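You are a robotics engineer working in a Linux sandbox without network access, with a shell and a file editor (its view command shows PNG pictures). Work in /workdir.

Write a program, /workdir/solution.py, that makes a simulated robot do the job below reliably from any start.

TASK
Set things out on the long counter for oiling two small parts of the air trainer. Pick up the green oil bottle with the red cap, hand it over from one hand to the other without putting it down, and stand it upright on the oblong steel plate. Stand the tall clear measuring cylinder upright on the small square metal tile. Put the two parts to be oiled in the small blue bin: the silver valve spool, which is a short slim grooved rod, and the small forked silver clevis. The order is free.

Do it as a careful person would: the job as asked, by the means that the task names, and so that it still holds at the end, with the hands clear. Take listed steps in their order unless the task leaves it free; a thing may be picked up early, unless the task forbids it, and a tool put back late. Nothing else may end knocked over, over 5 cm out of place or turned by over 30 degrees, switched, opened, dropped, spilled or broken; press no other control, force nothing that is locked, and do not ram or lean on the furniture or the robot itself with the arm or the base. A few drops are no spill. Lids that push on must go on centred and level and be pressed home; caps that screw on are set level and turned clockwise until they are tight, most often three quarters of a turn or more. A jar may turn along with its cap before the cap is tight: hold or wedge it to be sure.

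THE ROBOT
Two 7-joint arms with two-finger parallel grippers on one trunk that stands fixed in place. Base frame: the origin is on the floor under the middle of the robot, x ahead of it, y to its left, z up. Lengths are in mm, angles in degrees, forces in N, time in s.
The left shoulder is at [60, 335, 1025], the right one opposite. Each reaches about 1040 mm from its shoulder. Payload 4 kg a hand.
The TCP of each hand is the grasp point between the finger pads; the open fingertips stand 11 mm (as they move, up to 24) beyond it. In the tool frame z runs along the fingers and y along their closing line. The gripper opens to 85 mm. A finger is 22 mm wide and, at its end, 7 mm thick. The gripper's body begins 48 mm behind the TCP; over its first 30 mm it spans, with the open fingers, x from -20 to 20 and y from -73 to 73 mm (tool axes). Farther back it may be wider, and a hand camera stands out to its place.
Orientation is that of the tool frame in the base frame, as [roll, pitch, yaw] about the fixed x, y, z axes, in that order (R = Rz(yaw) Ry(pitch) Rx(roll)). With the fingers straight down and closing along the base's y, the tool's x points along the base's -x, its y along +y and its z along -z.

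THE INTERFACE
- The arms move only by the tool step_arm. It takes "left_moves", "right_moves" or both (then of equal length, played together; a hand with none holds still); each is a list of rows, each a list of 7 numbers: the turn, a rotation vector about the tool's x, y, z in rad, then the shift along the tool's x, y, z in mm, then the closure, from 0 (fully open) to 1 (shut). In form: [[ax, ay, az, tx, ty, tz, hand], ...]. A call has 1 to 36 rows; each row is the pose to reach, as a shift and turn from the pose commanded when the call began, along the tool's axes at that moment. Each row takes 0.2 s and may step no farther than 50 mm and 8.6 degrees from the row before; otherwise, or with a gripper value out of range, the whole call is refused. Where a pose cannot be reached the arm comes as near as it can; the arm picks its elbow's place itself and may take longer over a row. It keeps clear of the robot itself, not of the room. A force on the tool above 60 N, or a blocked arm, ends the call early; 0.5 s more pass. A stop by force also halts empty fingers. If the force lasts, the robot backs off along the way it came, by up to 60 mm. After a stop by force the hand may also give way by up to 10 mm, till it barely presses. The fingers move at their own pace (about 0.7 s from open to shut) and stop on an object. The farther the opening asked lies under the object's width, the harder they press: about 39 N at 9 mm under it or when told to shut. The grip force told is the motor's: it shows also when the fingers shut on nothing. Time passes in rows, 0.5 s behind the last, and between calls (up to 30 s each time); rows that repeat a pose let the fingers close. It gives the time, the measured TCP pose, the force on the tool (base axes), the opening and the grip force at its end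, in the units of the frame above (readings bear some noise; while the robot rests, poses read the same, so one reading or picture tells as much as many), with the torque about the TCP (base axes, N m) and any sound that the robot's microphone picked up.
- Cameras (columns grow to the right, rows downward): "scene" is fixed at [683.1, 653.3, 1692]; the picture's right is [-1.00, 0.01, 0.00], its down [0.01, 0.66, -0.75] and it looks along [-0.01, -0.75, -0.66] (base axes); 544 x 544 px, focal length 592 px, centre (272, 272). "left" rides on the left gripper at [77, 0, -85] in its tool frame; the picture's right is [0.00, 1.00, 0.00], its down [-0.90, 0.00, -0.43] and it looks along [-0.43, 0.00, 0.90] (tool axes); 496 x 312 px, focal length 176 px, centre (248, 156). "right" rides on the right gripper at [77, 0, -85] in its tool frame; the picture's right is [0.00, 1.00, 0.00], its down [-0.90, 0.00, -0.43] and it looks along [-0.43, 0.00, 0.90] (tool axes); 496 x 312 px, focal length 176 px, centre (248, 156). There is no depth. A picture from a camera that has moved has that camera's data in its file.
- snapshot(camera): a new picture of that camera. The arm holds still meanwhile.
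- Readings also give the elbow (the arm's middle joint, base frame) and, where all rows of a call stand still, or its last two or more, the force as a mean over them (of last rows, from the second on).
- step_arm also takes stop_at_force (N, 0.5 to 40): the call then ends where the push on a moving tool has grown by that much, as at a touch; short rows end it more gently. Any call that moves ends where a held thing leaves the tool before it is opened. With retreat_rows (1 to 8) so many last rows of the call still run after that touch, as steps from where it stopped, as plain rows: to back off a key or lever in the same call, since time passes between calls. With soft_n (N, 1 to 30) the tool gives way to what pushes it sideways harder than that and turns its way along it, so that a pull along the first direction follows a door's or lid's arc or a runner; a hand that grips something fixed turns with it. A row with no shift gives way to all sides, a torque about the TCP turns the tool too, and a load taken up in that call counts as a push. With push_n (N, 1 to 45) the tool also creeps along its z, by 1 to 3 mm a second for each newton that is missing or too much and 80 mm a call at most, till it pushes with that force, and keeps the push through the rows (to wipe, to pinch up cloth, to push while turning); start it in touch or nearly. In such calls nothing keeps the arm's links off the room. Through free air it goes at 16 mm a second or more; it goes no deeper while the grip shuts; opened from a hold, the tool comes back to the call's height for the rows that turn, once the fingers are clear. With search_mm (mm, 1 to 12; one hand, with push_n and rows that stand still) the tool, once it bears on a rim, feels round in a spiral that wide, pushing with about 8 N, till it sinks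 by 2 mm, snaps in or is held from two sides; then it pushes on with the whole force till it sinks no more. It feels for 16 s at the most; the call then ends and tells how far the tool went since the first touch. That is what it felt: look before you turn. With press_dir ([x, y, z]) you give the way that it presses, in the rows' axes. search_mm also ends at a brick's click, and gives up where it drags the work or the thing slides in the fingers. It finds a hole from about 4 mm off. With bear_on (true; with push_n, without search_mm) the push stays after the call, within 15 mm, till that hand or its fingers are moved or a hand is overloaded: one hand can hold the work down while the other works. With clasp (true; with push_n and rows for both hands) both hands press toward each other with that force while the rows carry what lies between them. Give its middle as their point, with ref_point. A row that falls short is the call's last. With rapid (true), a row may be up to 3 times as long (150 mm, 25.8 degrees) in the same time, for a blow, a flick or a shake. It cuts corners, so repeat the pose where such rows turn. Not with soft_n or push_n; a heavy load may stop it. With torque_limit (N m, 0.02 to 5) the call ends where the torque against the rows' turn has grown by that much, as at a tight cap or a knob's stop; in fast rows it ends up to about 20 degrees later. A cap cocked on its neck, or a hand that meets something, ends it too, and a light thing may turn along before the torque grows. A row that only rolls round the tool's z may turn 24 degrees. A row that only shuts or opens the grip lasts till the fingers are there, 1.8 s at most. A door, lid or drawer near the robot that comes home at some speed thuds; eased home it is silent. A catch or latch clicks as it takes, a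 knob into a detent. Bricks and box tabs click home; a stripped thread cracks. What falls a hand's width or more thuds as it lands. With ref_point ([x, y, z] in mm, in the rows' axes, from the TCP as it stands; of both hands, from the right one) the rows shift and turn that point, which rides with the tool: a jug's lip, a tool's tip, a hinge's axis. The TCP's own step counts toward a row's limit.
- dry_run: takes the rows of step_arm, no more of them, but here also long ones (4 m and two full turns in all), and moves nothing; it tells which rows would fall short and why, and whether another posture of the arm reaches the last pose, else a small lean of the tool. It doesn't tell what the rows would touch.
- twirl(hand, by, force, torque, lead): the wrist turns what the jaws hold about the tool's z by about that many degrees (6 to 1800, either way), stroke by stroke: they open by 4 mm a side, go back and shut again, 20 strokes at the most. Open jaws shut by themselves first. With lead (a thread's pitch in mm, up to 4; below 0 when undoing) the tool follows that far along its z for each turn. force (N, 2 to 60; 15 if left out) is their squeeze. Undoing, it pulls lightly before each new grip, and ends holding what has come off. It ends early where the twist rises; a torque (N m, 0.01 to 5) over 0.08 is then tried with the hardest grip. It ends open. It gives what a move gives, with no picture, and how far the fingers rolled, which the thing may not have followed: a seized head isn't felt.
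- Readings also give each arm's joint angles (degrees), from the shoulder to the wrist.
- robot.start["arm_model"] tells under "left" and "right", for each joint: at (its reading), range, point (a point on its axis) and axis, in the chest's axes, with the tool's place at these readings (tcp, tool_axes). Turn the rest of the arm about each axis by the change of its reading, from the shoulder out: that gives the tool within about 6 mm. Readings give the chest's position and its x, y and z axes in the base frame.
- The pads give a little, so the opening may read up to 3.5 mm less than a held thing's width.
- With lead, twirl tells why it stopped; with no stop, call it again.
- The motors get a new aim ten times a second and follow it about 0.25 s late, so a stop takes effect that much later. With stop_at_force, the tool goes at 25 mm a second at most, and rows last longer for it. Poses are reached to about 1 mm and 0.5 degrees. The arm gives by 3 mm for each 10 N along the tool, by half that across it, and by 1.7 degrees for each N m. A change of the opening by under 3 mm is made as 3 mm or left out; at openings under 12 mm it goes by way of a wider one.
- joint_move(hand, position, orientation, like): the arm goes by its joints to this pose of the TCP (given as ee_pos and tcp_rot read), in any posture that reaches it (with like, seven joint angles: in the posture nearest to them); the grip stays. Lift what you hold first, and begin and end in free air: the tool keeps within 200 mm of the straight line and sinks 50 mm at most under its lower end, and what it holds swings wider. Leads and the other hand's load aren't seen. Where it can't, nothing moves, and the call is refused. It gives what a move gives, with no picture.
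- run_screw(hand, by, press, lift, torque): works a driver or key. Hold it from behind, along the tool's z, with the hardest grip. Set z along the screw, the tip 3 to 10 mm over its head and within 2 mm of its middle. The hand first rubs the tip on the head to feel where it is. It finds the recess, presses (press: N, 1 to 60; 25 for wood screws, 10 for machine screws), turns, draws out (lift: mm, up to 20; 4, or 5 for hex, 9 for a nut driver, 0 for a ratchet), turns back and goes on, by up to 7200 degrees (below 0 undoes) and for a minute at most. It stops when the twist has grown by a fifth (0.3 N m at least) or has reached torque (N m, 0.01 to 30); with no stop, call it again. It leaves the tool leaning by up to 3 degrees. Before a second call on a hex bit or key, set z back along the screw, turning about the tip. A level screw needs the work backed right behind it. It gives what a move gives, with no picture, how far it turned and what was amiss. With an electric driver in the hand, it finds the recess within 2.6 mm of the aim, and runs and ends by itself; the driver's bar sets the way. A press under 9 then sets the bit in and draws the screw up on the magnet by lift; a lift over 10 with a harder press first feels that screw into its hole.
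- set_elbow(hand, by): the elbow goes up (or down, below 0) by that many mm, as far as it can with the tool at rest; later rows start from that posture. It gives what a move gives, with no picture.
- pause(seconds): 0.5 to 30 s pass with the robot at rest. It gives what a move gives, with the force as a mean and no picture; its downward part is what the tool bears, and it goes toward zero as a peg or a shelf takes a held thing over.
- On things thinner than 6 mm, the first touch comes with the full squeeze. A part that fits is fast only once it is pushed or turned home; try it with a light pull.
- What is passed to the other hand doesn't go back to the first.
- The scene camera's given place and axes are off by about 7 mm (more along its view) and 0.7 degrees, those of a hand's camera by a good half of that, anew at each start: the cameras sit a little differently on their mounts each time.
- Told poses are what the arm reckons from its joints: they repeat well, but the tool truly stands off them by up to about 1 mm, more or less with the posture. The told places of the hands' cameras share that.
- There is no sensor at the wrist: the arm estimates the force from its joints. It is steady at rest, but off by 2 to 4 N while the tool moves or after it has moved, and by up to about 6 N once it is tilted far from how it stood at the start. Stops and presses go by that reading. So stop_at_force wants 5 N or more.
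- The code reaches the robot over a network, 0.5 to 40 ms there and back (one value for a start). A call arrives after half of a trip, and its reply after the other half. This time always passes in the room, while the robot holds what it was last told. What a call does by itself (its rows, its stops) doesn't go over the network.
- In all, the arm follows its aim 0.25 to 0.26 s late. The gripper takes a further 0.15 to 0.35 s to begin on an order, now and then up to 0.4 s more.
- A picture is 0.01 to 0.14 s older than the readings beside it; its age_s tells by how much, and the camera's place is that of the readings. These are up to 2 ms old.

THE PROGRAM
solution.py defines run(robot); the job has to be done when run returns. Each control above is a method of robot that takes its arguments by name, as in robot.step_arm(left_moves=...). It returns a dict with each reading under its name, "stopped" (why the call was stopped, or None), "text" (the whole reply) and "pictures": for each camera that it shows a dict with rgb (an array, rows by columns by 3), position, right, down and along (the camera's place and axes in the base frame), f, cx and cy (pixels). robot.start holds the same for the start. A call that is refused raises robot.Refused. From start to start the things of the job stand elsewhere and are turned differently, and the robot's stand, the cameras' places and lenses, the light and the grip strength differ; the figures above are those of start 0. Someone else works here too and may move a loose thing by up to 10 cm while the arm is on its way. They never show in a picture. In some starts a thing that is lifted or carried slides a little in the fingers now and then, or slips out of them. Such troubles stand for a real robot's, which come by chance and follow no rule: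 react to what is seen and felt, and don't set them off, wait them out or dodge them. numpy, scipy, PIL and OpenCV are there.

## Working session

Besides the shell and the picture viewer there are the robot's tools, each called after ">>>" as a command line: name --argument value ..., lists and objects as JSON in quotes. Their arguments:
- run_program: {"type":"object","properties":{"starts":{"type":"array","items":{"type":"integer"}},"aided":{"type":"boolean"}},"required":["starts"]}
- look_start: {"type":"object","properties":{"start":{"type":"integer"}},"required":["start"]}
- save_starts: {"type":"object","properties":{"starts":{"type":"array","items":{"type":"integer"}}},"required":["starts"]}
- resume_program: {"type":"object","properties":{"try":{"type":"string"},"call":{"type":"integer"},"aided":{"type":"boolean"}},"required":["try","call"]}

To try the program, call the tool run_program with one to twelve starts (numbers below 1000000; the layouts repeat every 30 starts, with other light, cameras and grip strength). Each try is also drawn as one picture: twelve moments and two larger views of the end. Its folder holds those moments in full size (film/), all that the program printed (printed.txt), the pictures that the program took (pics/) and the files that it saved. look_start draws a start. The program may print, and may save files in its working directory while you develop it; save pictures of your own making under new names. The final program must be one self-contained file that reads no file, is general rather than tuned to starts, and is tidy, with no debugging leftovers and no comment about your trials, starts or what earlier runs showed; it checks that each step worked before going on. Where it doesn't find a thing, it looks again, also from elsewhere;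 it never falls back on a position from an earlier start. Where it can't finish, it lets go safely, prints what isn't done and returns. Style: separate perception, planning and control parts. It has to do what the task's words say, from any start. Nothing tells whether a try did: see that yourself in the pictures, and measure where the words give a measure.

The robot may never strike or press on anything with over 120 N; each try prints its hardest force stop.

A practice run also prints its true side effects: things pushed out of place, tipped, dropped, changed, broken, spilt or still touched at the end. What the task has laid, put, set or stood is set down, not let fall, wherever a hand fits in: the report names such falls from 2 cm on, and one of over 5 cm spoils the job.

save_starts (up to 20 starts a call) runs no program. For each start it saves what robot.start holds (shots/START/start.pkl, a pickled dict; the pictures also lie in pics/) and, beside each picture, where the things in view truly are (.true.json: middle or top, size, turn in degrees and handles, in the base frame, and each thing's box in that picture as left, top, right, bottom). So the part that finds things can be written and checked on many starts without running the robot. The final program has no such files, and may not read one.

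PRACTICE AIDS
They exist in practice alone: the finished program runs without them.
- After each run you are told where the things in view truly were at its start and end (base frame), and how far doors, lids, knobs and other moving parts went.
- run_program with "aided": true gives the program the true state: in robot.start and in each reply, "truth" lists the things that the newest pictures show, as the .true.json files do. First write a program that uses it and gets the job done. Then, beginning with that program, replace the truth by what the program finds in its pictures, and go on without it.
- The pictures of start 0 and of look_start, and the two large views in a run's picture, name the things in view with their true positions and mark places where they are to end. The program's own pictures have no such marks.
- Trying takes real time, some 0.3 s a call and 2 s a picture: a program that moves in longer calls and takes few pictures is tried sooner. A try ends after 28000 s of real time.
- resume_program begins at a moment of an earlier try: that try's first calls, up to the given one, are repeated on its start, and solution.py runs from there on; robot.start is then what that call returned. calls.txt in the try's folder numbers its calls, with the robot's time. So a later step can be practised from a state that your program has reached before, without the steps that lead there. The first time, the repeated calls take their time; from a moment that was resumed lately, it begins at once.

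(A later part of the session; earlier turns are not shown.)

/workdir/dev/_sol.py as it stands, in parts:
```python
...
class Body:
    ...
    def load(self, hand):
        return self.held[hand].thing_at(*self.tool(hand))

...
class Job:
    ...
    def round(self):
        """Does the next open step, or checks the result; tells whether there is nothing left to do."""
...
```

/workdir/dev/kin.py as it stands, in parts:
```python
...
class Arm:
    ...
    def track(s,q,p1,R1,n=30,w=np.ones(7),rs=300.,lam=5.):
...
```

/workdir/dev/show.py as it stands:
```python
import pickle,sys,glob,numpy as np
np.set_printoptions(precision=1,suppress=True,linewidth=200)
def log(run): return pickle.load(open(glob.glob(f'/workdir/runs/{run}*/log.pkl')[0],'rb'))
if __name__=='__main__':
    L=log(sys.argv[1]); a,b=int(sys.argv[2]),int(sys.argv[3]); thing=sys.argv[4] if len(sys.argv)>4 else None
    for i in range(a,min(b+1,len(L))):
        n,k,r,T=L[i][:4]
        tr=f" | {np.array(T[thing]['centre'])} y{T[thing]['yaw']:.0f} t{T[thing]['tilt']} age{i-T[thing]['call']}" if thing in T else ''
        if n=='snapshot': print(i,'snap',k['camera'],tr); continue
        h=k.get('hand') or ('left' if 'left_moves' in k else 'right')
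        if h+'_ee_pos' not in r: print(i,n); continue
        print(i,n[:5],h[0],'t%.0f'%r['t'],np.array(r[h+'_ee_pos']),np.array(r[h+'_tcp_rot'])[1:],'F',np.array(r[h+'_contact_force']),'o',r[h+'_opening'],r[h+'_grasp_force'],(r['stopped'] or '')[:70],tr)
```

```bash
cd /workdir/dev; sed -n 401,800p parts/20_planning.py
```

```text
    @property
    def height(self):
        """How far over a vessel's foot the pads hold it."""
        return SIZES[self.name][2] / 2 - self.centre @ self.axis

    @property
    def precarious(self):
        return self.name in PROFILES and not (self.height < HIGHEST_HOLD[self.name] and -5 < self.upright_pitch < 50)

    @property
    def endwise(self):
        return abs(self.axis[1]) > 0.7

    @cached_property
    def balls(self):
        """Balls round the held thing, in the tool frame."""
        if self.name not in PROFILES:
            long, _, thick = SIZES[self.name]
            spots = np.linspace(thick - long, long - thick, 5) / 2
            return np.array([(*(self.centre + s * self.axis), thick / 2) for s in spots])
        half = SIZES[self.name][2] / 2
        radius = SIZES[self.name][0] / 2
        across = np.array([(0, 1, 0), np.cross(self.axis, (0, 1, 0))])
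        rim = (radius - 6) * level(np.arange(0, 360, 45))[:, :2] @ across + (6 - half) * self.axis
        core = [(*(self.centre + (h - half) * self.axis), radius_at(self.name, h))
                for h in np.linspace(radius, 2 * half - 12, 7)]
        return np.array(core + [(*(self.centre + point), 6) for point in rim])

    def hang(self, pitch):
        """How far the load or the fingertips reach below the TCP."""
        ends = carried(np.vstack([pad_balls(self.width), self.balls]), np.zeros(3), tool_axes(0.0, pitch))
        return (ends[:, 3] - ends[:, 2]).max()

    def poses(self, centre, headings, pitch):
        """Poses of the hand that have the thing's middle at the given place."""
        headings, pitch = np.broadcast_arrays(np.array(headings, float), pitch)
        position = centre - tool_axes(headings, pitch) @ self.centre
        return np.concatenate([position, np.stack([headings, pitch], -1)], -1)

    def thing_at(self, position, axes):
        """The held thing, with the tool at that pose."""
        return Thing(self.name, position + axes @ self.centre, axes @ self.axis)


def vessel_grip(name, height, pitch):
    """A grip round an upright vessel, at a height over its foot."""
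    axes = tool_axes(0.0, pitch)
    centre = (SIZES[name][2] / 2 - height) * UP + (1 if name == "bottle" else 4, 0, 0)
    return Grip(name, 2 * radius_at(name, height), centre @ axes, UP @ axes, 0.3 * (pitch - 30))


def part_grip(name, endwise, pitch):
    """A grip on a lying part, by its ends or across, with the fingertips just over the surface."""
    width, middle = SIZES[name][0 if endwise else 1], SIZES[name][2] / 2
    tip, p = fingertip(width), np.radians(pitch)
    corner = tip * np.array([np.cos(p), 0, -np.sin(p)]) - PAD_HALF_WIDTH * np.array([np.sin(p), 0, np.cos(p)])
    rise = middle - TIP_GAP
    behind = rise / np.tan(p)
    before = min(rise * np.tan(p), 2 * PAD_HALF_WIDTH / np.sin(p) - behind)
    axes = tool_axes(0.0, pitch)
    centre = corner + ((before - behind) / 2, 0, rise)
    axis = np.array([0.0, 1, 0]) if endwise else axes[0]
    return Grip(name, width, centre @ axes, axis, -0.25 * abs(85 - pitch) - 10 * endwise)


def backed_off(poses, distance):
    back = -distance * tool_axes(poses[..., 3], poses[..., 4])[..., 2]
    return poses + np.concatenate([back, 0 * back[..., :2]], -1)


def raised(poses, height):
    return poses + np.array([0, 0, height, 0, 0])


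@dataclass
class Choice:
    """A rated way to take or leave a thing. A take names how it is left, and a place if that isn't the goal."""

    score: float = -np.inf
    hand: str = None
    grip: Grip = None
    pose: np.ndarray = None
    leave: "Choice" = None
    aside: Thing = None

    def __bool__(self):
        return bool(np.isfinite(self.score))

    @property
    def thing(self):
        return self.grip.thing_at(self.pose[:3], tool_axes(*self.pose[3:]))

    def adapted_to(self, grip):
        """The pose that has a vessel upright at the same place, after it has moved in the hand."""
        return replace(self, grip=grip, pose=grip.poses(self.thing.centre, self.pose[3], grip.upright_pitch))


def best(choices):
    return max(choices, key=lambda choice: choice.score, default=Choice())


def jointly(*scores):
    """The score of steps that all have to work: mostly that of the worst."""
    return min(scores) + 0.1 * (np.mean(scores) - min(scores)) if np.isfinite(min(scores)) else -np.inf


def in_place(name, things, slack=1.0):
    """Whether a thing is seen to rest well on or in its goal."""
    thing, goal = things.get(name), things.get(GOALS[name])
    if thing is None or goal is None:
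        return False
    offset = abs((thing.centre - goal.centre) @ turn_about(UP, goal.yaw))[:2]
    if name in PARTS:
        return offset.max() < BIN_INSIDE and thing.centre[2] < goal.top
    allowed = 10 * slack + np.array([PLATE_LEEWAY * (name == "bottle"), 0])
    return thing.standing and support_of(thing, things) == goal.name and (offset < allowed).all()


@dataclass
class Planner:
    """Chooses hands, grips and poses. Once the bottle is handed over, only its keeper takes it."""

    arms: dict
    things: dict
    giver: str = None
    keeper: str = None
    failures: tuple = ()

    def having(self, *things):
        return replace(self, things={**self.things, **{thing.name: thing for thing in things}})

    def space(self, hand, without=None, other=None):
        return Space(self.arms[hand], {n: t for n, t in self.things.items() if n != without}, other)

    def hands_for(self, name):
        return (self.keeper,) if name == "bottle" and self.keeper else HANDS

    def shunned(self, hand, poses):
        """A penalty for poses like those that have failed before."""
        return sum(25.0 * (length(pose_change(pose, poses)) < 20) for failed, pose in self.failures if failed == hand)

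    def draw(self, hand, thing):
        """The change of pose that draws a far bottle along the counter to where the arm can lift it."""
        spoke = (self.arms[hand].shoulder - thing.centre) * (1, 1, 0)
        needed = thing is self.things.get("bottle") and support_of(thing, self.things) == "counter"
        return np.append(needed * max(length(spoke) - LIFTING_REACH, 0) * unit(spoke), (0, 0))

    def choose(self, hand, grip, thing, poses, merits=0.0, other=None):
        """The best of some poses at a thing, for coming or going empty and for rising or sinking with it."""
        space, touch = self.space(hand, thing.name, other), ("counter", support_of(thing, self.things))
        empty = np.stack([backed_off(poses, share * APPROACH) for share in (0, 0.3, 0.65, 1)], 1)
        draw = self.draw(hand, thing)
        if length(draw) > LONGEST_DRAW:
            return Choice()
        loaded = np.stack([poses, raised(poses, LIFT * (other is None))], 1) + draw
        scores = self.space(hand, thing.name).rate(loaded, grip.width, grip, touch)
        able = np.isfinite(scores)
        if able.any():
            scores[able] = np.minimum(scores[able], space.rate(empty[able], grip.opening, touch=touch))
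        scores += grip.merit + merits - 0.25 * length(draw) - self.shunned(hand, poses)
        return Choice(scores.max(), hand, grip, poses[scores.argmax()])

    # Ways to take and to leave things

    def stand(self, hand, grip, thing, heading=None, other=None):
        """The best pose at which a grip meets an upright vessel, near a heading if one is given."""
        headings = self.space(hand).outward(thing.centre) + np.arange(-90, 91, 7.5)
        merits = 0.0 if heading is None else -0.12 * abs(wrap(headings - heading))
        return self.choose(hand, grip, thing, grip.poses(thing.centre, headings, grip.upright_pitch), merits, other)

    def on_goal(self, name, along=0.0):
        goal = self.things[GOALS[name]]
        return upright(name, goal.centre + along * goal.axis, goal.top)

    def onto_goal(self, hand, grip, heading=None):
        """The best pose for standing a vessel on its goal; on the plate a little nearer if that is far."""
        choices = [self.stand(hand, grip, self.on_goal(grip.name), heading)]
        if grip.name == "bottle" and choices[0].score < 5:
            plate = self.things["plate"]
            nearer = np.sign((self.arms[hand].shoulder - plate.centre) @ plate.axis)
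            for along in (PLATE_LEEWAY / 2, PLATE_LEEWAY):
                choice = self.stand(hand, grip, self.on_goal("bottle", nearer * along), heading)
                choices.append(replace(choice, score=choice.score - 0.3 * along))
        return best(choices)

    @cached_property
    def with_spool_in_bin(self):
        """The state in which the spool, the more awkward part, lies where it is best laid."""
        take = "spool" in self.things and not in_place("spool", self.things) and self.part_transfer("spool")
        return self.having(come_to_rest(take.leave.thing, self.things["bin"].seat)) if take else self

    def into_bin(self, hand, grip, heading=None):
        """The best pose at which to let a part go in the bin: low, and leaving room for the other."""
        box = self.things["bin"]
        alone = grip.name == "spool" and not in_place("clevis", self.things)
        space = (self if grip.name == "spool" else self.with_spool_in_bin).space(hand, grip.name)
        pitches = (90, 75, 60) if grip.endwise else (np.degrees(np.arctan2(abs(grip.axis[0]), abs(grip.axis[2]))),)
        options, merits = [], []
        for turn, pitch, aside, ahead in product(range(0, 360, 45), pitches, range(-24, 25, 8), (0, 14)):
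            along, across = level(box.yaw + turn + np.array([0, 90]))
            if not (grip.endwise and ahead):
                shift = aside * along if grip.endwise else aside * across + ahead * along
                pose = grip.poses(box.centre + shift, box.yaw + turn, pitch)
                pose[2] = box.seat + grip.hang(pitch)
                options.append(pose)
                merits.append(0.7 * alone * min(abs(aside), 16))
        options = np.array(options)
        merits = np.array(merits) - self.shunned(hand, options)
        if heading is not None:
            outward = space.outward(box.centre)
            merits = merits - 0.08 * abs(wrap(options[:, 3] - outward) - wrap(heading - outward))
        choice = Choice()
        for drop, cost in DROP_COSTS.items():
            if choice.score < AMPLE_MARGIN - cost:
                rows = np.stack([raised(options, height) for height in (drop, 25, 45, OVER_BIN)], 1)
                scores = space.rate(rows, grip.width + 6, grip, ("counter",), 8.0)
                scores += merits - cost
                choice = best([choice, Choice(scores.max(), hand, grip, rows[scores.argmax(), 0])])
        return choice

    def put_aside(self, hand, grip, pose):
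        """The nearest pose at which a load can be left on bare counter."""
        space = self.space(hand)
        pitch = grip.upright_pitch if grip.name in PROFILES else pose[4]
        radius = (SIZES[grip.name][0] + 1) / 2
        choice = Choice()
        for distance, direction in [(0, 0), *product((30, 60, 100, 160), range(0, 360, 45))]:
            place = pose[:3] + tool_axes(pose[3], pose[4]) @ grip.centre + distance * level(direction)
            place[2] = COUNTER + SIZES[grip.name][2] / 2
            bare = space.ground_gap(place) > radius + min(distance / 2, 15)
            if bare and place[0] > min(pose[0] - 10, SAFE_FROM_EDGE) and choice.score < 25 - 0.5 * distance:
                headings = np.append(pose[3], space.outward(place) + np.arange(-60, 61, 20))
                merits = -0.5 * distance - 0.3 * np.minimum(abs(wrap(headings - pose[3])), 60)
                poses = grip.poses(place, headings, pitch)
                choice = best([choice, self.choose(hand, grip, Thing(grip.name, place, UP), poses, merits)])
        return choice

    # Whole transfers

    def part_transfer(self, name):
        part, plans = self.things[name], []
        for hand in HANDS:
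            takes = []
            for endwise, pitch in product((False, True), (90, 80, 70, 60, 50, 42)):
                grip = part_grip(name, endwise, pitch)
                poses = grip.poses(part.centre, part.yaw + 90 * endwise + np.array([0, 180]), pitch)
                takes.append(self.choose(hand, grip, part, poses))
            for take in sorted(filter(None, takes), key=lambda choice: -choice.score)[:3]:
                if take.score > best(plans).score - 3:
                    leave = self.into_bin(hand, take.grip, take.pose[3])
                    plans.append(replace(take, score=jointly(take.score, 10 + leave.score), leave=leave))
        return best(plans)

    def vessel_transfer(self, name, aside=None):
        """One hand moves a standing vessel onto its goal, or to a place aside."""
        plans = []
        for hand, pitch in product(self.hands_for(name), (10, 18, 25, 32)):
            grip = vessel_grip(name, HIGH_GRIPS[name], pitch)
            take = self.stand(hand, grip, self.things[name])
            if take:
                leave = self.stand(hand, grip, aside) if aside else self.onto_goal(hand, grip)
                plans.append(replace(take, score=jointly(take.score, leave.score), leave=leave, aside=aside))
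        return best(plans)

    def bottle_transfer(self):
        """One hand takes the bottle high or low; the other takes it over there where it is free."""
        high = [vessel_grip("bottle", HIGH_GRIPS["bottle"], pitch) for pitch in (8, 15, 22)]
        low = [vessel_grip("bottle", LOW_GRIP, pitch) for pitch in (10, 14, 18)]
        plans = []
        for giver, (first, second) in product(HANDS, ((high, low), (low, high))):
            take = best(self.stand(giver, grip, self.things["bottle"]) for grip in first)
            if take:
                leave = best(self.onto_goal(OTHER[giver], grip) for grip in second)
                score = jointly(take.score, leave.score) + 30 * (giver == self.giver)
                plans.append(replace(take, score=score, leave=leave))
        return best(plans)

    def righting(self, name):
        """One hand takes a lying vessel from above, to stand it up nearby."""
        vessel, plans = self.things[name], []
        for hand, height, pitch in product(self.hands_for(name), (80, 60, 100), (4, 12, 20)):
            grip = vessel_grip(name, height, pitch)
            poses = grip.poses(vessel.centre, [vessel.yaw], pitch + 90)
            take = self.choose(hand, grip, vessel, poses, -0.2 * abs(height - 80))
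            plans.append(replace(take, aside=vessel))
        return best(plans)

    def transfer(self, name):
        if name in PARTS:
            return self.part_transfer(name)
        if not self.things[name].standing:
            return self.righting(name)
        return self.bottle_transfer() if name == "bottle" and not self.keeper else self.vessel_transfer(name)

    def detour(self, side, start, goal):
        """A penalty for a way of the bottle that is roundabout or high."""
        space = self.space(side.hand, "bottle")
        poses = space.haul(space.arm.inverse(start), start, goal, side.grip, "plate")
        if poses is None:
            return 100.0
        return 0.08 * max(length(np.diff(poses[:, :3], axis=0)).sum() - length((goal - start)[:3]) - 25, 0)

    def meeting(self, take, start):
        """The pose in which the giver offers the bottle: low, over bare counter and on its way."""
        giver, receiver = take, take.leave
        places = grid(np.arange(520.0, 821, 60), np.arange(-420, 241, 60), (0, 60, 140)).reshape(-1, 3)
        costs = 0.25 * places[:, 2] + 0.03 * sum(length((places - side.pose[:3])[:, :2]) for side in (giver, receiver))
        costs += 0.6 * np.clip(60 - self.space(giver.hand, "bottle").ground_gap(places), 0, 40)
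        places[:, 2] += COUNTER + CARRY_HEIGHTS[0] + SIZES["bottle"][2] / 2
        sides = []
        for side in (giver, receiver):
            headings = (-1 if side.hand == "left" else 1) * np.array([20, 35, 50, 65, 80])
            poses = side.grip.poses(places[:, None], headings + np.zeros((len(places), 1)), side.grip.upright_pitch)
            rows = np.stack([poses, backed_off(poses, APPROACH)], -2).reshape(-1, 2, 5)
            space = self.space(side.hand, "bottle")
            scores = np.minimum(space.rate(rows, FULL_OPENING), space.rate(rows[:, :1], side.grip.width, side.grip))
            sides.append((poses, scores.reshape(poses.shape[:2]) - self.shunned(side.hand, poses)))
        (gives, give_scores), (takes, take_scores) = sides
        scores = np.minimum(give_scores[:, :, None], take_scores[:, None, :]) - costs[:, None, None]
        scores -= 0.4 * np.maximum(110 - abs(gives[:, :, None, 3] - takes[:, None, :, 3]), 0)
        plans = {}
        for index in np.argsort(-scores, axis=None)[:200]:
            place, i, j = np.unravel_index(index, scores.shape)
            score, give, get = scores[place, i, j], gives[place, i], takes[place, j]
            if len(plans) == MEETINGS_TRIED or score <= best(plans.values()).score:
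                break
            pair = [np.vstack(self.arms[hand].balls(self.arms[hand].inverse(pose), FULL_OPENING))
                    for hand, pose in ((giver.hand, give), (receiver.hand, get))]
            if place not in plans and ball_gap(*pair) > 4:
                score -= self.detour(giver, start, give) + self.detour(receiver, get, raised(receiver.pose, HOVER))
                plans[place] = Choice(score, giver.hand, giver.grip, give)
        return best(plans.values())

    def take_over(self, hand, held, bottle, other):
        """The best way to take the bottle above or below the grip in which the other hand holds it."""
        below = min(LOW_GRIP, held.height - GRIP_SPACING + 3)
        above = max(HIGH_GRIPS["bottle"], held.height + GRIP_SPACING - 3)
        plans = []
        for height, pitch in product((below, above), (4, 10, 14, 18, 22)):
            grip = vessel_grip("bottle", height, pitch)
            take = 18 < height < HIGHEST_HOLD["bottle"] - 6 and self.stand(hand, grip, bottle, other=other)
            if take:
                plans.append(replace(take, score=jointly(take.score + 12, self.onto_goal(hand, grip).score)))
        return best(plans)

    # The order

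    def best_order(self, names):
        """The open transfers as choices, in the order whose worst step is best."""
        known = {}

        def steps(order):
            for i, name in enumerate(order):
                moved = tuple(sorted(set(order[:i]) & set(PROFILES)))
                if (name, moved) not in known:
                    known[name, moved] = self.having(*map(self.on_goal, moved)).transfer(name)
                yield name, known[name, moved]

        def rating(order):
            scores = np.maximum([choice.score for _, choice in steps(order)], -1000)
            rolls_about = set(PARTS) <= set(order) and order.index("spool") < order.index("clevis")
            return scores.mean() + min(scores.min(), 20) - 3 * rolls_about

        return dict(steps(max(permutations(names), key=rating)))

    def making_way(self, name):
        """A vessel's move to a free place after which a transfer that can't be done now can be done."""
        plans = []
        places = grid(np.arange(530.0, 831, 75), np.arange(-490, 211, 70), [COUNTER]).reshape(-1, 3)
        for vessel in (self.things[other] for other in PROFILES if other in self.things):
            out_of_reach = upright(vessel.name, (5000, 0), COUNTER)
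            if not vessel.standing or not (vessel.name == name or self.having(out_of_reach).transfer(name)):
                continue
            free = places[self.space("left", vessel.name).ground_gap(places) > 65]
            for place in free[np.argsort(length(free - vessel.centre))]:
                after = self.having(upright(vessel.name, place, COUNTER))
                score = after.transfer(name).score
                if score > best(plans).score and GOALS[vessel.name] in self.things:
                    move = self.vessel_transfer(vessel.name, after.things[vessel.name])
                    plans.append(replace(move, score=min(move.score, score, after.transfer(vessel.name).score)))
                if best(plans).score > 12:
                    break
        return best(plans)

    def next_take(self, names):
        """What to take next, and how."""
        steps = self.best_order(names)
        for name, choice in steps.items():
            if not choice and not self.transfer(name):
                move = self.making_way(name)
                if move:
                    return move
        return next(filter(None, map(self.transfer, steps)), Choice())
```

```bash
cd /workdir/dev; cat parts/90_truth.py looks.py t_track.py t_track2.py crops.py build.py
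```

```text
# ---- development only: logs the calls and compares what the program believes with the truth
import pickle, sys, time, traceback, copy
np.set_printoptions(precision=1, suppress=True, linewidth=200)
NAMES={'air tool oil can':'bottle','steel slide plate':'plate','measuring cylinder':'cylinder','polished metal tile':'tile','valve spool':'spool','rod clevis':'clevis','parts bin':'bin','power supply box':'supply','valve body':'valve'}
TRUTH={}
LOG=[]
LOOKS=[]
class Proxy:
    def __init__(s,r): s.r=r; s.start=r.start; s.Refused=r.Refused; s.note(r.start); LOG.append(('start',{},r.start,dict(TRUTH)))
    def note(s,rep):
        for t in rep.get('truth',[]):
            if t['name'] in NAMES and 'centre' in t: TRUTH[NAMES[t['name']]]={**t,'call':len(LOG)}
            if t['name']=='bin blue' and TRUTH.get('bin',{}).get('call')!=len(LOG): TRUTH['bin']={'centre':[t['top'][0],t['top'][1],t['top'][2]+22],'yaw':t['yaw'],'tilt':0,'call':len(LOG)}
    def __getattr__(s,n):
        def f(**k):
            try: rep=getattr(s.r,n)(**k)
            except s.Refused as e:
                print('  after',len(LOG)-1,n,'REFUSED',str(e)[:90],np.array(k.get('position',0)),np.array(k.get('like',0))); raise
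            s.note(rep)
            LOG.append((n,k,{a:b for a,b in rep.items() if a not in('truth',)},dict(TRUTH)))
            if rep['stopped'] and 'as much as' not in rep['stopped']: print('  call',len(LOG)-1,n,rep['stopped'][:90])
            return rep
        return f
def plain(t): return (t.name,np.array(t.centre),np.array(t.axis))
_look=Job.look; _transfer=Job.transfer; _find=World.find; SAID={}
def compare(job,things):
    for n,t in things.items():
        T=TRUTH.get(n)
        if T and len(LOG)-T['call']<=3:
            d=t.centre-np.array(T['centre'])
            if length(d)>(4 if n!='supply' else 6) and length(d-SAID.get(n,0))>3: print('  call',len(LOG)-1,'WRONG',n,d,'tilt',T['tilt']); SAID[n]=d
def look(s):
    before={n:plain(t) for n,t in s.world.things.items()}; hb={h:(g.name,g.width,g.centre,g.axis) for h,g in s.body.held.items() if g}; old=dict(s.body.held)
    r=_look(s)
    LOOKS.append(dict(call=len(LOG),before=before,held=hb,after={n:plain(t) for n,t in s.world.things.items()},held_after={h:(g.name,g.width,g.centre,g.axis) for h,g in s.body.held.items() if g},fits={n:(f.score,f.shown) for n,f in s.world.fits.items()},mounts=s.world.mounts))
    for n,t in s.world.things.items():
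        if n in before and length(t.centre-before[n][1])>6: print('  call',len(LOG)-1,'moved',n,t.centre-before[n][1])
    for h,g in s.body.held.items():
        if g and length(g.centre-old[h].centre)>5: print('  call',len(LOG)-1,'slid',g.name,'to %.0f'%g.height)
    compare(s,{**s.world.things,**{g.name:s.body.load(h) for h,g in s.body.held.items() if g and g.name in PROFILES}})
    return r
def transfer(s,c):
    print(len(LOG)-1,c.grip.name,c.hand[0],'%.0f'%c.score,'aside' if c.aside else ''); return _transfer(s,c)
def find(s,names,views):
    _find(s,names,views)
    for n in names:
        if n not in s.things: print('  NOT FOUND',n)
        elif n in TRUTH and length(s.things[n].centre-TRUTH[n]['centre'])>4: print('  find WRONG',n,s.things[n].centre-TRUTH[n]['centre'])
Job.look=look; Job.transfer=transfer; World.find=find
_do=Job.do
def do(s):
    try: _do(s)
    except Exception: traceback.print_exc(file=sys.stdout); raise
Job.do=do
_run=run
def run(robot):
    t=time.process_time()
    try: _run(Proxy(robot))
    finally: pickle.dump(LOG,open('log.pkl','wb')); pickle.dump(LOOKS,open('looks.pkl','wb')); print('calls',len(LOG),'looks',len(LOOKS),'cpu %.0f'%(time.process_time()-t))
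"""replay of logged looks"""
import show,pickle,glob,numpy as np
from scipy.spatial.transform import Rotation as R
class Run:
    def __init__(s,S,run):
        s.S=S; s.name=run; s.dir=glob.glob(f'/workdir/runs/{run}')[0]; s.L=pickle.load(open(s.dir+'/log.pkl','rb')); s.looks=pickle.load(open(s.dir+'/looks.pkl','rb'))
        st=s.L[0][2]; s.arms={h:S.Arm(st['arm_model'][h],np.array(st['chest position'])) for h in S.HANDS}; s.mounts=s.looks[0]['mounts'] if s.looks else {}
    def reading(s,call):
        while 'left_ee_pos' not in s.L[call][2]: call-=1
        return s.L[call][2]
    def joints(s,call,h): return np.array(s.reading(call)[h+'_joint angles'])
    def tool(s,call,h):
        r=s.reading(call); return np.array(r[h+'_ee_pos']),R.from_euler('xyz',r[h+'_tcp_rot'],degrees=True).as_matrix()
    def balls(s,call,h,load=None): return np.vstack(s.arms[h].balls(s.joints(call,h),min(85,s.reading(call)[h+'_opening']),load))
    def view(s,call):
        n,k,r,T=s.L[call]; v=s.S.View(k['camera'],r['pictures'][k['camera']],np.vstack([s.balls(call,h) for h in s.S.HANDS])); v.remount(s.mounts.get(k['camera'],np.zeros(6))); return v
    def views(s,look): return [s.view(c) for c in range(look['call']-3,look['call'])]
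    def look_at(s,call): return [l for l in s.looks if l['call']-1<=call][-1]
    def things(s,look,key='before'): return {n:s.S.Thing(*t) for n,t in look[key].items()}
    def held(s,look,key='held'): return {h:s.S.Grip(*g) for h,g in look[key].items()}
    def truth(s,call,age=3):
        S=s.S; return {n:S.Thing(n,np.array(t['centre'],float),S.UP if n in S.PROFILES and t['tilt']<60 else S.level(float(t['yaw']))) for n,t in s.L[call][3].items() if call-t['call']<age}
import build,looks,sys,glob,os,pickle,numpy as np
S=build.module()
def one(run):
    R=looks.Run(S,run); rng=np.random.default_rng(0); out=[]
    for li,lk in enumerate(R.looks):
        call=lk['call']-1; T=R.truth(call,9999); fresh=R.truth(call,3); V=R.views(lk); held=R.held(lk,'held_after'); names={g.name for g in held.values()}
        B=R.things(R.looks[0]); T['supply']=B['supply']; T['valve']=B['valve']
        loads={g.name:g.thing_at(*R.tool(call,h)) for h,g in held.items()}; things={n:t for n,t in T.items() if n not in names}; others={**things,**loads}
        for n,t in things.items():
            if n not in fresh or (n in S.PROFILES and not t.standing): continue
            sup=S.support_of(t,things); M=S.Matcher(n,V,others,sup,t.centre)
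            def rec(f): return (f.score,*[float(x[0]) for x in M.cues(f.thing.centre[None],f.thing.axis[None],M.fine)])
            old=M.fit(t); new=M.refine(t.centre,t.axis)
            r=dict(run=run,call=call,name=n,sup=sup,old=rec(old),new=rec(new),err=S.length(new.thing.centre-t.centre),near=min(S.length(v.position-t.centre) for v in V))
            p=S.Thing(n,t.centre+6*S.level(rng.uniform(0,360)),t.axis); f=M.refine(p.centre,p.axis); r['nudged']=(M.fit(p).score,f.score,S.length(f.thing.centre-t.centre))
            r['vac']=[]
            for k in range(30):
                c=t.centre+rng.uniform(max(S.SIZES[n][:2])*.8,110)*S.level(rng.uniform(0,360)) if max(S.SIZES[n][:2])<110 else t.centre+rng.uniform(50,100)*S.level(rng.uniform(0,360))
                if sup!='counter' or len(r['vac'])==2: break
                if c[0]>470 and all(o.gap_to(c)>max(S.SIZES[n][:2])/2 for m,o in things.items() if m!=n) and c[1]<S.trainer_side(things)-50: r['vac'].append(rec(M.refine(c,t.axis)))
            if li%3==0:
                fits=S.search(n,V,others,t.centre,135); ok=[f for f in fits if S.length(f.thing.centre-t.centre)<12]; bad=[f for f in fits if S.length(f.thing.centre-t.centre)>=12]
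                r['search']=(S.best_fit(ok).score,S.best_fit(bad).score,S.best_fit(bad).thing.centre-t.centre if bad else None)
            out.append(r)
    return out
if __name__=='__main__':
    from multiprocessing import Pool
    runs=[os.path.basename(r) for a in sys.argv[1:] for r in sorted(glob.glob('/workdir/runs/'+a))]
    with Pool(2) as p: D=sum(p.map(one,runs,1),[])
    pickle.dump(D,open('/tmp/track.pkl','wb'))
import pickle,numpy as np
np.set_printoptions(precision=2,suppress=True,linewidth=200)
D=pickle.load(open('/tmp/track.pkl','rb'))
def q(x,ps): return np.percentile(x,ps) if len(x) else '-'
for key in sorted({(r['name'],r['sup']) for r in D}):
    A=[r for r in D if (r['name'],r['sup'])==key]; print('==',key,len(A))
    for lo,hi in ((50,150),(150,400),(400,1e9)):
        B=[r for r in A if lo<r['new'][2]<=hi]; V=[v for r in A for v in r['vac'] if lo<v[2]<=hi]
        if not B: continue
        s=[r['search'] for r in B if 'search' in r]
        print(f' shown>{lo} n{len(B)} true',q([r['new'][0] for r in B],[0,5,50]),'edge',q([r['new'][1] for r in B],[0,5,50]),'within',q([r['new'][4] for r in B],[0,5,50]),'err',q([r['err'] for r in B],[50,95,100]),'| vac',q([v[0] for v in V],[50,95,100]),'edge',q([v[1] for v in V],[50,95]),'within',q([v[4] for v in V],[50,95]),'| false',q([x[1] for x in s],[50,90,100]),'beats',sum(x[1]>x[0] for x in s),'/',len(s))
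import build,looks,data,numpy as np,cv2,sys
from PIL import Image
def crop(S,v,t,size=300,span=1.1,mark=True,label=''):
    c,r,d=v.project(t.centre); half=max(span*max(S.SIZES[t.name])*v.f/d,12); k=size/2/half
    M=np.float32([[k,0,size/2-k*c],[0,k,size/2-k*r]]); im=v.rgb.copy(); im[~v.free]=im[~v.free]*.6+(50,0,50)
    im=cv2.warpAffine(im,M,(size,size),flags=cv2.INTER_CUBIC).clip(0,255).astype('u1')
    if mark:
        sh=S.SHAPES[t.name]; fr=S.frames_of(sh,t.centre,t.axis,v); seen=sh.outline(((v.position-t.centre)@fr)[None])[2][0]
        for u in zip(*v.project(S.outline_points(t,v)[seen])[:2]): cv2.circle(im,tuple(int(x) for x in M@(*u,1)),1,(255,255,0),-1)
    cv2.putText(im,label,(3,12),0,.4,(255,255,255)); return im
def sheet(ims,n=6,path='/workdir/dev/m0.png'):
    ims=ims+[ims[0]*0]*(-len(ims)%n); Image.fromarray(np.vstack([np.hstack(ims[i:i+n]) for i in range(0,len(ims),n)])).save(path)
if __name__=='__main__':
    S=build.module(); ims=[]; Rs={}
    for a in sys.argv[1:]:
        run,call,name,cams=a.split(':'); R=Rs.get(run) or looks.Run(S,run); Rs={run:R}; lk=R.look_at(int(call)); t=R.truth(lk['call']-1,999)[name]
        for v in R.views(lk):
            if v.camera[0] in cams: ims.append(crop(S,v,t,label=f'{run} {lk["call"]-1} {v.camera[0]} %.2f %.0f'%tuple(lk['fits'].get(name,(0,0)))))
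    sheet(ims)
import sys,glob
def source(extra=()):
    fs=sorted(glob.glob('/workdir/dev/parts/[0-8]*.py'))+['/workdir/dev/parts/'+e for e in extra]
    return ''.join(open(f).read() for f in fs).rstrip('\n')+'\n'
def module(extra=()):
    import types
    open('/workdir/dev/_sol.py','w').write(source(extra))
    import importlib,_sol; return importlib.reload(_sol)
if __name__=='__main__':
    open('/workdir/solution.py','w').write(source(sys.argv[1:]))
```

```bash
cd /workdir/dev; ls /tmp/track.pkl; python3 - <<'E'
import pickle,numpy as np
np.set_printoptions(precision=2,suppress=True,linewidth=200)
D=pickle.load(open('/tmp/track.pkl','rb'))
for n in ('plate','tile','bin','cylinder','bottle','clevis','spool'):
    A=[r for r in D if r['name']==n and 'search' in r]
    miss=[r for r in A if r['search'][1]>r['search'][0]]
    print(n,len(A),len(miss))
    for run in sorted({r['run'] for r in miss}):
        print('  ',run,[(r['call'],r['sup'][0],round(float(r['new'][0]),2),round(float(r['search'][0]),2),round(float(r['search'][1]),2)) for r in miss if r['run']==run][:7])
E
```

```text
/tmp/track.pkl
plate 139 73
   007_start0 [(139, 'c', 0.38, 0.0, 0.26), (154, 'c', 0.43, 0.0, 0.29), (166, 'c', 0.35, 0.0, 0.25), (178, 'c', 0.0, 0.0, 0.24), (196, 'c', 0.42, 0.0, 0.28), (208, 'c', 0.43, 0.0, 0.27), (223, 'c', 0.45, 0.0, 0.28)]
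   008_start1 [(119, 'c', 0.41, 0.0, 0.35), (134, 'c', 0.43, 0.0, 0.41), (146, 'c', 0.36, 0.0, 0.39), (164, 'c', 0.46, 0.0, 0.39), (179, 'c', 0.44, 0.0, 0.4), (191, 'c', 0.46, 0.0, 0.4), (205, 'c', 0.43, 0.0, 0.4)]
   008_start2 [(198, 'c', 0.59, 0.0, 0.32), (211, 'c', 0.42, 0.0, 0.26), (226, 'c', 0.42, 0.0, 0.25), (244, 'c', 0.38, 0.0, 0.27), (256, 'c', 0.38, 0.0, 0.26), (271, 'c', 0.38, 0.0, 0.26), (286, 'c', 0.38, 0.0, 0.26)]
   008_start3 [(131, 'c', 0.57, 0.0, 0.29), (146, 'c', 0.45, 0.0, 0.24), (158, 'c', 0.29, 0.0, 0.3), (170, 'c', 0.25, 0.0, 0.33), (186, 'c', 0.53, 0.0, 0.35), (198, 'c', 0.5, 0.0, 0.22), (213, 'c', 0.46, 0.0, 0.31)]
   008_start4 [(102, 'c', 0.19, 0.19, 0.2), (123, 'c', 0.45, 0.0, 0.31), (138, 'c', 0.44, 0.0, 0.3), (150, 'c', 0.49, 0.0, 0.34), (162, 'c', 0.49, 0.0, 0.28), (178, 'c', 0.49, 0.0, 0.29), (193, 'c', 0.46, 0.0, 0.38)]
   008_start5 [(120, 'c', 0.5, 0.0, 0.26), (132, 'c', 0.44, 0.0, 0.24), (147, 'c', 0.47, 0.0, 0.24), (181, 'c', 0.48, 0.0, 0.26), (193, 'c', 0.46, 0.0, 0.25), (208, 'c', 0.44, 0.0, 0.25), (220, 'c', 0.56, 0.0, 0.27)]
   008_start8 [(129, 'c', 0.53, 0.0, 0.31), (144, 'c', 0.54, 0.0, 0.32), (158, 'c', 0.35, 0.0, 0.26), (170, 'c', 0.51, 0.0, 0.3), (302, 'c', 0.44, 0.0, 0.3), (317, 'c', 0.46, 0.0, 0.28), (329, 'c', 0.4, 0.0, 0.27)]
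tile 139 39
   007_start0 [(196, 'c', 0.4, 0.0, 0.22), (208, 'c', 0.43, 0.0, 0.25), (223, 'c', 0.41, 0.0, 0.24), (238, 'c', 0.43, 0.0, 0.18), (253, 'c', 0.39, 0.0, 0.26), (267, 'c', 0.4, 0.0, 0.27)]
   008_start1 [(164, 'c', 0.42, 0.0, 0.2), (179, 'c', 0.33, 0.0, 0.18), (191, 'c', 0.4, 0.0, 0.18), (205, 'c', 0.37, 0.0, 0.16), (251, 'c', 0.31, 0.0, 0.19)]
   008_start2 [(244, 'c', 0.38, 0.0, 0.12), (256, 'c', 0.36, 0.0, 0.12), (271, 'c', 0.37, 0.0, 0.12), (286, 'c', 0.37, 0.0, 0.12), (301, 'c', 0.37, 0.0, 0.12), (316, 'c', 0.37, 0.0, 0.11)]
   008_start3 [(186, 'c', 0.39, 0.0, 0.21), (198, 'c', 0.27, 0.0, 0.22), (213, 'c', 0.3, 0.0, 0.19), (229, 'c', 0.38, 0.0, 0.21), (241, 'c', 0.33, 0.0, 0.17), (256, 'c', 0.28, 0.0, 0.22), (309, 'c', 0.26, 0.0, 0.21)]
   008_start4 [(178, 'c', 0.49, 0.0, 0.19), (193, 'c', 0.42, 0.0, 0.22), (207, 'c', 0.26, 0.0, 0.23), (220, 'c', 0.38, 0.0, 0.15), (235, 'c', 0.27, 0.0, 0.23)]
   008_start5 [(236, 'c', 0.46, 0.0, 0.17), (251, 'c', 0.47, 0.0, 0.21), (265, 'c', 0.47, 0.0, 0.2), (278, 'c', 0.55, 0.0, 0.19), (293, 'c', 0.53, 0.0, 0.17), (324, 'c', 0.45, 0.0, 0.17)]
   008_start8 [(357, 'c', 0.38, 0.0, 0.14), (372, 'c', 0.38, 0.0, 0.18), (384, 'c', 0.39, 0.0, 0.13), (436, 'c', 0.36, 0.0, 0.12)]
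bin 133 16
   007_start0 [(238, 'c', 0.61, 0.0, 0.28), (253, 'c', 0.6, 0.0, 0.24), (267, 'c', 0.67, 0.0, 0.21)]
   008_start2 [(316, 'c', 0.66, 0.0, 0.23)]
   008_start3 [(241, 'c', 0.62, 0.0, 0.36), (309, 'c', 0.67, 0.0, 0.12)]
   008_start4 [(207, 'c', 0.7, 0.0, 0.2), (220, 'c', 0.71, 0.0, 0.24), (235, 'c', 0.71, 0.0, 0.16)]
   008_start5 [(324, 'c', 0.65, 0.0, 0.13)]
   008_start8 [(245, 'c', 0.68, 0.0, 0.41), (284, 'c', 0.6, 0.0, 0.39), (329, 'c', 0.69, 0.0, 0.39), (341, 'c', 0.7, 0.0, 0.39), (384, 'c', 0.63, 0.0, 0.26), (436, 'c', 0.69, 0.0, 0.17)]
cylinder 121 2
   007_start0 [(111, 'c', 0.06, 0.06, 0.09)]
   008_start2 [(60, 'c', 0.04, 0.0, 0.11)]
bottle 92 8
   008_start8 [(215, 'c', 0.07, 0.08, 0.1), (302, 'p', 0.25, 0.25, 0.31), (317, 'p', 0.26, 0.26, 0.3), (329, 'p', 0.22, 0.22, 0.23), (341, 'p', 0.24, 0.24, 0.27), (372, 'p', 0.26, 0.26, 0.31), (384, 'p', 0.24, 0.24, 0.31)]
clevis 131 6
   008_start1 [(73, 'c', 0.09, 0.0, 0.29)]
   008_start2 [(129, 'c', 0.13, 0.16, 0.19)]
   008_start4 [(150, 'c', 0.18, 0.18, 0.19), (178, 'c', 0.3, 0.3, 0.36)]
   008_start5 [(60, 'c', 0.14, 0.11, 0.12), (76, 'c', 0.14, 0.0, 0.11)]
spool 130 30
   007_start0 [(33, 's', 0.16, 0.18, 0.21), (48, 's', 0.16, 0.15, 0.19), (58, 's', 0.19, 0.16, 0.2), (82, 's', 0.16, 0.17, 0.19), (99, 's', 0.16, 0.16, 0.18), (123, 's', 0.15, 0.15, 0.2), (139, 's', 0.16, 0.18, 0.2)]
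   008_start1 [(21, 's', 0.09, 0.09, 0.1), (33, 's', 0.06, 0.07, 0.1), (49, 's', 0.06, 0.06, 0.11), (61, 's', 0.06, 0.07, 0.11), (73, 's', 0.06, 0.06, 0.11), (91, 's', 0.06, 0.06, 0.12), (103, 's', 0.06, 0.06, 0.11)]
   008_start2 [(316, 'b', 0.07, 0.06, 0.1)]
   008_start3 [(309, 'b', 0.09, 0.08, 0.12)]
   008_start4 [(150, 's', 0.08, 0.08, 0.12), (178, 's', 0.07, 0.07, 0.1)]
   008_start5 [(324, 'b', 0.08, 0.09, 0.19)]
   008_start8 [(436, 'b', 0.12, 0.0, 0.17)]
```

```bash
cd /workdir/dev; python3 t_track2.py | cut -c1-230; ls /workdir/runs; cat jumps.py
```

```text
== ('bin', 'counter') 391
 shown>150 n12 true [0.51 0.53 0.56] edge [0.52 0.54 0.56] within [0.21 0.21 0.8 ] err [2.24 3.73 3.82] | vac [0.1  0.23 0.23] edge [0.15 0.25] within [0.54 0.8 ] | false [0.41 0.47 0.48] beats 0 / 4
 shown>400 n379 true [0.54 0.58 0.64] edge [0.54 0.58 0.64] within [0.21 0.24 0.51] err [1.91 3.38 3.92] | vac [0.07 0.22 0.38] edge [0.09 0.25] within [0.38 0.63] | false [0.23 0.38 0.43] beats 16 / 129
== ('bottle', 'counter') 50
 shown>50 n1 true [0.28 0.28 0.28] edge [0.5 0.5 0.5] within [0.51 0.51 0.51] err [0.62 0.62 0.62] | vac [0.   0.06 0.08] edge [0.01 0.14] within [0.19 0.32] | false - beats 0 / 0
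 shown>150 n4 true [0.39 0.39 0.4 ] edge [0.58 0.59 0.64] within [0.65 0.66 0.76] err [1.57 2.83 3.04] | vac [-0.    0.04  0.06] edge [0.   0.12] within [0.17 0.69] | false [0.25 0.25 0.25] beats 0 / 2
 shown>400 n42 true [0.13 0.44 0.53] edge [0.23 0.61 0.73] within [0.25 0.38 0.6 ] err [0.73 2.56 6.54] | vac [0.   0.03 0.1 ] edge [0.02 0.1 ] within [0.23 0.48] | false [0.11 0.21 0.23] beats 0 / 17
== ('bottle', 'plate') 216
 shown>50 n2 true [0.21 0.22 0.3 ] edge [0.46 0.46 0.49] within [0.47 0.48 0.54] err [1.36 2.1  2.19] | vac - edge - within - | false - beats 0 / 0
 shown>150 n33 true [0.41 0.42 0.43] edge [0.58 0.63 0.71] within [0.57 0.59 0.7 ] err [2.22 2.69 2.9 ] | vac - edge - within - | false [0.28 0.33 0.34] beats 0 / 11
 shown>400 n174 true [0.2  0.24 0.51] edge [0.33 0.47 0.69] within [0.16 0.4  0.53] err [0.53 3.16 6.1 ] | vac - edge - within - | false [0.25 0.28 0.31] beats 7 / 59
== ('clevis', 'bin') 93
 shown>50 n19 true [0.27 0.3  0.41] edge [0.28 0.3  0.34] within [0.84 0.84 0.89] err [0.8  2.18 2.4 ] | vac - edge - within - | false [0.18 0.26 0.31] beats 0 / 7
 shown>150 n64 true [0.46 0.49 0.61] edge [0.38 0.39 0.48] within [0.77 0.82 0.9 ] err [1.51 2.12 2.28] | vac - edge - within - | false [0.3  0.43 0.49] beats 0 / 21
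 shown>400 n10 true [0.76 0.77 0.8 ] edge [0.6  0.6  0.62] within [0.88 0.88 0.91] err [0.73 1.48 1.62] | vac - edge - within - | false [0.43 0.49 0.51] beats 0 / 3
== ('clevis', 'counter') 293
 shown>50 n44 true [0.12 0.14 0.27] edge [0.14 0.16 0.29] within [0.72 0.74 0.86] err [2.08 6.34 8.12] | vac [0.02 0.07 0.18] edge [0.07 0.14] within [0.14 0.54] | false [0.15 0.27 0.28] beats 3 / 12
 shown>150 n215 true [0.15 0.22 0.34] edge [0.28 0.3  0.35] within [0.71 0.77 0.85] err [1.18 3.02 5.58] | vac [0.02 0.06 0.16] edge [0.06 0.12] within [0.11 0.42] | false [0.13 0.23 0.36] beats 1 / 79
 shown>400 n31 true [0.31 0.35 0.53] edge [0.36 0.39 0.5 ] within [0.68 0.74 0.83] err [1.18 2.26 2.4 ] | vac [0.02 0.05 0.07] edge [0.07 0.14] within [0.12 0.36] | false [0.22 0.26 0.29] beats 0 / 7
== ('cylinder', 'counter') 238
 shown>50 n15 true [0.1  0.14 0.25] edge [0.13 0.15 0.28] within [0.06 0.06 0.1 ] err [1.63 5.03 6.02] | vac [0.06 0.19 0.21] edge [0.07 0.22] within [0.14 0.43] | false [0.17 0.22 0.24] beats 0 / 6
 shown>150 n99 true [0.2  0.23 0.32] edge [0.21 0.25 0.34] within [0.04 0.04 0.07] err [1.62 4.01 4.65] | vac [0.07 0.19 0.35] edge [0.08 0.23] within [0.12 0.27] | false [0.17 0.35 0.46] beats 0 / 31
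 shown>400 n111 true [0.18 0.25 0.34] edge [0.2  0.27 0.38] within [0.04 0.04 0.06] err [1.07 3.08 5.14] | vac [0.06 0.15 0.25] edge [0.07 0.17] within [0.12 0.21] | false [0.15 0.26 0.34] beats 0 / 41
== ('cylinder', 'tile') 120
 shown>50 n8 true [0.26 0.27 0.28] edge [0.39 0.4  0.41] within [0.31 0.32 0.33] err [5.59 5.59 5.59] | vac - edge - within - | false [0.26 0.26 0.26] beats 0 / 3
 shown>150 n93 true [0.14 0.15 0.29] edge [0.18 0.2  0.33] within [0.04 0.05 0.13] err [2.18 3.47 4.16] | vac - edge - within - | false [0.2  0.35 0.39] beats 0 / 32
 shown>400 n19 true [0.21 0.24 0.37] edge [0.26 0.26 0.42] within [0.06 0.06 0.09] err [0.88 2.99 3.24] | vac - edge - within - | false [0.18 0.27 0.3 ] beats 0 / 4
== ('plate', 'counter') 409
 shown>50 n31 true [0.17 0.22 0.38] edge [0.25 0.3  0.43] within [0.08 0.1  0.12] err [ 3.3   6.49 10.92] | vac [0.1  0.13 0.13] edge [0.12 0.15] within [0.13 0.18] | false [0.26 0.31 0.33] beats 8 / 8
 shown>150 n229 true [0.19 0.38 0.47] edge [0.27 0.48 0.57] within [0.04 0.07 0.16] err [ 1.91  4.   10.31] | vac [0.14 0.25 0.31] edge [0.17 0.29] within [0.16 0.34] | false [0.29 0.35 0.4 ] beats 44 / 79
 shown>400 n144 true [0.37 0.43 0.54] edge [0.48 0.55 0.63] within [0.04 0.06 0.16] err [1.62 2.49 4.48] | vac [0.15 0.27 0.37] edge [0.18 0.32] within [0.16 0.33] | false [0.32 0.39 0.47] beats 19 / 50
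== ('spool', 'bin') 17
 shown>50 n5 true [0.07 0.07 0.07] edge [0.07 0.07 0.08] within [0.82 0.83 0.86] err [2.74 8.59 9.94] | vac - edge - within - | false [0.11 0.12 0.12] beats 2 / 2
 shown>150 n8 true [0.02 0.02 0.16] edge [0.04 0.04 0.14] within [0.74 0.76 0.92] err [ 5.39 13.78 14.27] | vac - edge - within - | false [0.17 0.17 0.17] beats 1 / 1
 shown>400 n2 true [0.25 0.25 0.28] edge [0.2  0.2  0.22] within [0.92 0.92 0.93] err [0.45 0.51 0.52] | vac - edge - within - | false [0.19 0.19 0.19] beats 0 / 1
== ('spool', 'supply') 367
 shown>50 n105 true [0.06 0.06 0.15] edge [0.13 0.14 0.19] within [0.79 0.85 0.88] err [1.6  5.61 5.61] | vac - edge - within - | false [0.11 0.13 0.14] beats 13 / 38
 shown>150 n231 true [0.07 0.15 0.43] edge [0.14 0.15 0.28] within [0.56 0.58 0.85] err [1.18 6.67 6.7 ] | vac - edge - within - | false [0.14 0.2  0.26] beats 13 / 79
 shown>400 n27 true [0.17 0.19 0.36] edge [0.16 0.19 0.26] within [0.59 0.64 0.87] err [1.   3.73 4.92] | vac - edge - within - | false [0.14 0.19 0.2 ] beats 0 / 8
== ('supply', 'counter') 170
 shown>50 n1 true [0.34 0.34 0.34] edge [0.34 0.34 0.34] within [0.44 0.44 0.44] err [3.58 3.58 3.58] | vac [0.12 0.29 0.31] edge [0.12 0.29] within [0.11 0.29] | false [0.29 0.29 0.29] beats 0 / 1
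 shown>150 n69 true [0.24 0.24 0.46] edge [0.24 0.24 0.46] within [0.04 0.05 0.3 ] err [ 1.25  6.92 11.69] | vac [0.14 0.31 0.33] edge [0.14 0.31] within [0.23 0.65] | false [0.33 0.41 0.42] beats 3 / 23
 shown>400 n93 true [0.32 0.35 0.47] edge [0.32 0.35 0.47] within [0.02 0.04 0.21] err [1.   6.28 7.07] | vac [0.15 0.23 0.3 ] edge [0.15 0.23] within [0.2  0.48] | false [0.33 0.41 0.5 ] beats 3 / 29
== ('tile', 'counter') 409
 shown>50 n62 true [0.26 0.3  0.51] edge [0.3  0.56 0.65] within [0.14 0.14 0.29] err [1.18 2.01 5.66] | vac [0.09 0.21 0.25] edge [0.1  0.25] within [0.14 0.26] | false [0.19 0.24 0.27] beats 3 / 22
 shown>150 n272 true [0.26 0.28 0.44] edge [0.29 0.4  0.57] within [0.04 0.05 0.15] err [1.31 2.63 6.21] | vac [0.08 0.16 0.24] edge [0.09 0.18] within [0.11 0.22] | false [0.19 0.24 0.32] beats 30 / 95
 shown>400 n74 true [0.29 0.39 0.54] edge [0.33 0.48 0.63] within [0.06 0.07 0.15] err [0.88 1.89 2.5 ] | vac [0.08 0.16 0.21] edge [0.09 0.18] within [0.11 0.19] | false [0.19 0.29 0.31] beats 6 / 22
== ('valve', 'counter') 215
 shown>50 n70 true [0.21 0.3  0.35] edge [0.22 0.3  0.36] within [0.77 0.81 0.89] err [4.22 8.67 8.78] | vac [-0.    0.09  0.27] edge [0.01 0.13] within [0.14 0.69] | false [0.25 0.38 0.38] beats 1 / 26
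 shown>150 n120 true [0.32 0.33 0.41] edge [0.33 0.35 0.42] within [0.79 0.81 0.91] err [1.8  6.06 8.01] | vac [0.   0.08 0.17] edge [0.01 0.15] within [0.13 0.62] | false [0.22 0.32 0.4 ] beats 0 / 35
 shown>400 n24 true [0.38 0.38 0.44] edge [0.4  0.41 0.45] within [0.85 0.87 0.94] err [3.02 3.86 5.16] | vac [0.   0.07 0.17] edge [0.07 0.15] within [0.13 0.51] | false [0.18 0.25 0.26] beats 0 / 9
002_start0
003_start0
004_start0
005_start0
005_start1
006_start10
006_start3
006_start4
006_start5
006_start6
006_start7
006_start8
006_start9
007_start0
008_start1
008_start2
008_start3
008_start4
008_start5
008_start8
import show,sys,numpy as np
for r in sys.argv[1:]:
    L=show.log(r); last={}; rd=L[0][2]
    for i,(n,k,rep,T) in enumerate(L):
        prev=rd
        if 'left_ee_pos' in rep: rd=rep
        for nm,t in T.items():
            c=np.array(t['centre'],float)
            if nm in last and np.linalg.norm(c-last[nm][0])>5:
                held=any(x[h+'_grasp_force']>10 and np.linalg.norm(np.array(x[h+'_ee_pos'])-cc)<90 for x,cc in((rd,c),(prev,last[nm][0])) for h in('left','right'))
                if not held: print(r,i,n,nm,last[nm][0],'->',c,'yaw',last[nm][1],t['yaw'],'tilt',t['tilt'],'t',rd['t'],'since call',last[nm][2],'tcps',np.round(rd['left_ee_pos']),np.round(rd['right_ee_pos']))
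            last[nm]=(c,t['yaw'],t['call'])
```

```bash
cd /workdir/dev; cat show.py | head -30; python3 jumps.py $(ls /workdir/runs | grep -v '00[234]') 2>&1 | cut -c1-220
```

```text
import pickle,sys,glob,numpy as np
np.set_printoptions(precision=1,suppress=True,linewidth=200)
def log(run): return pickle.load(open(glob.glob(f'/workdir/runs/{run}*/log.pkl')[0],'rb'))
if __name__=='__main__':
    L=log(sys.argv[1]); a,b=int(sys.argv[2]),int(sys.argv[3]); thing=sys.argv[4] if len(sys.argv)>4 else None
    for i in range(a,min(b+1,len(L))):
        n,k,r,T=L[i][:4]
        tr=f" | {np.array(T[thing]['centre'])} y{T[thing]['yaw']:.0f} t{T[thing]['tilt']} age{i-T[thing]['call']}" if thing in T else ''
        if n=='snapshot': print(i,'snap',k['camera'],tr); continue
        h=k.get('hand') or ('left' if 'left_moves' in k else 'right')
        if h+'_ee_pos' not in r: print(i,n); continue
        print(i,n[:5],h[0],'t%.0f'%r['t'],np.array(r[h+'_ee_pos']),np.array(r[h+'_tcp_rot'])[1:],'F',np.array(r[h+'_contact_force']),'o',r[h+'_opening'],r[h+'_grasp_force'],(r['stopped'] or '')[:70],tr)
006_start10 48 joint_move plate [ 833. -169.  906.] -> [ 840. -215.  906.] yaw 12.0 10.0 tilt 0 t 91.0 since call 47 tcps [ 838. -158. 1030.] [ 349. -500. 1230.]
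006_start10 52 joint_move plate [ 840. -215.  906.] -> [ 840. -221.  906.] yaw 10.0 12.0 tilt 0 t 92.3 since call 51 tcps [ 778. -173. 1061.] [ 350. -500. 1230.]
008_start8 145 step_arm clevis [758. -35. 910.] -> [848. -50. 910.] yaw -57.0 -68.0 tilt 0 t 184.3 since call 144 tcps [ 360.  380. 1230.] [737. -48. 955.]
```

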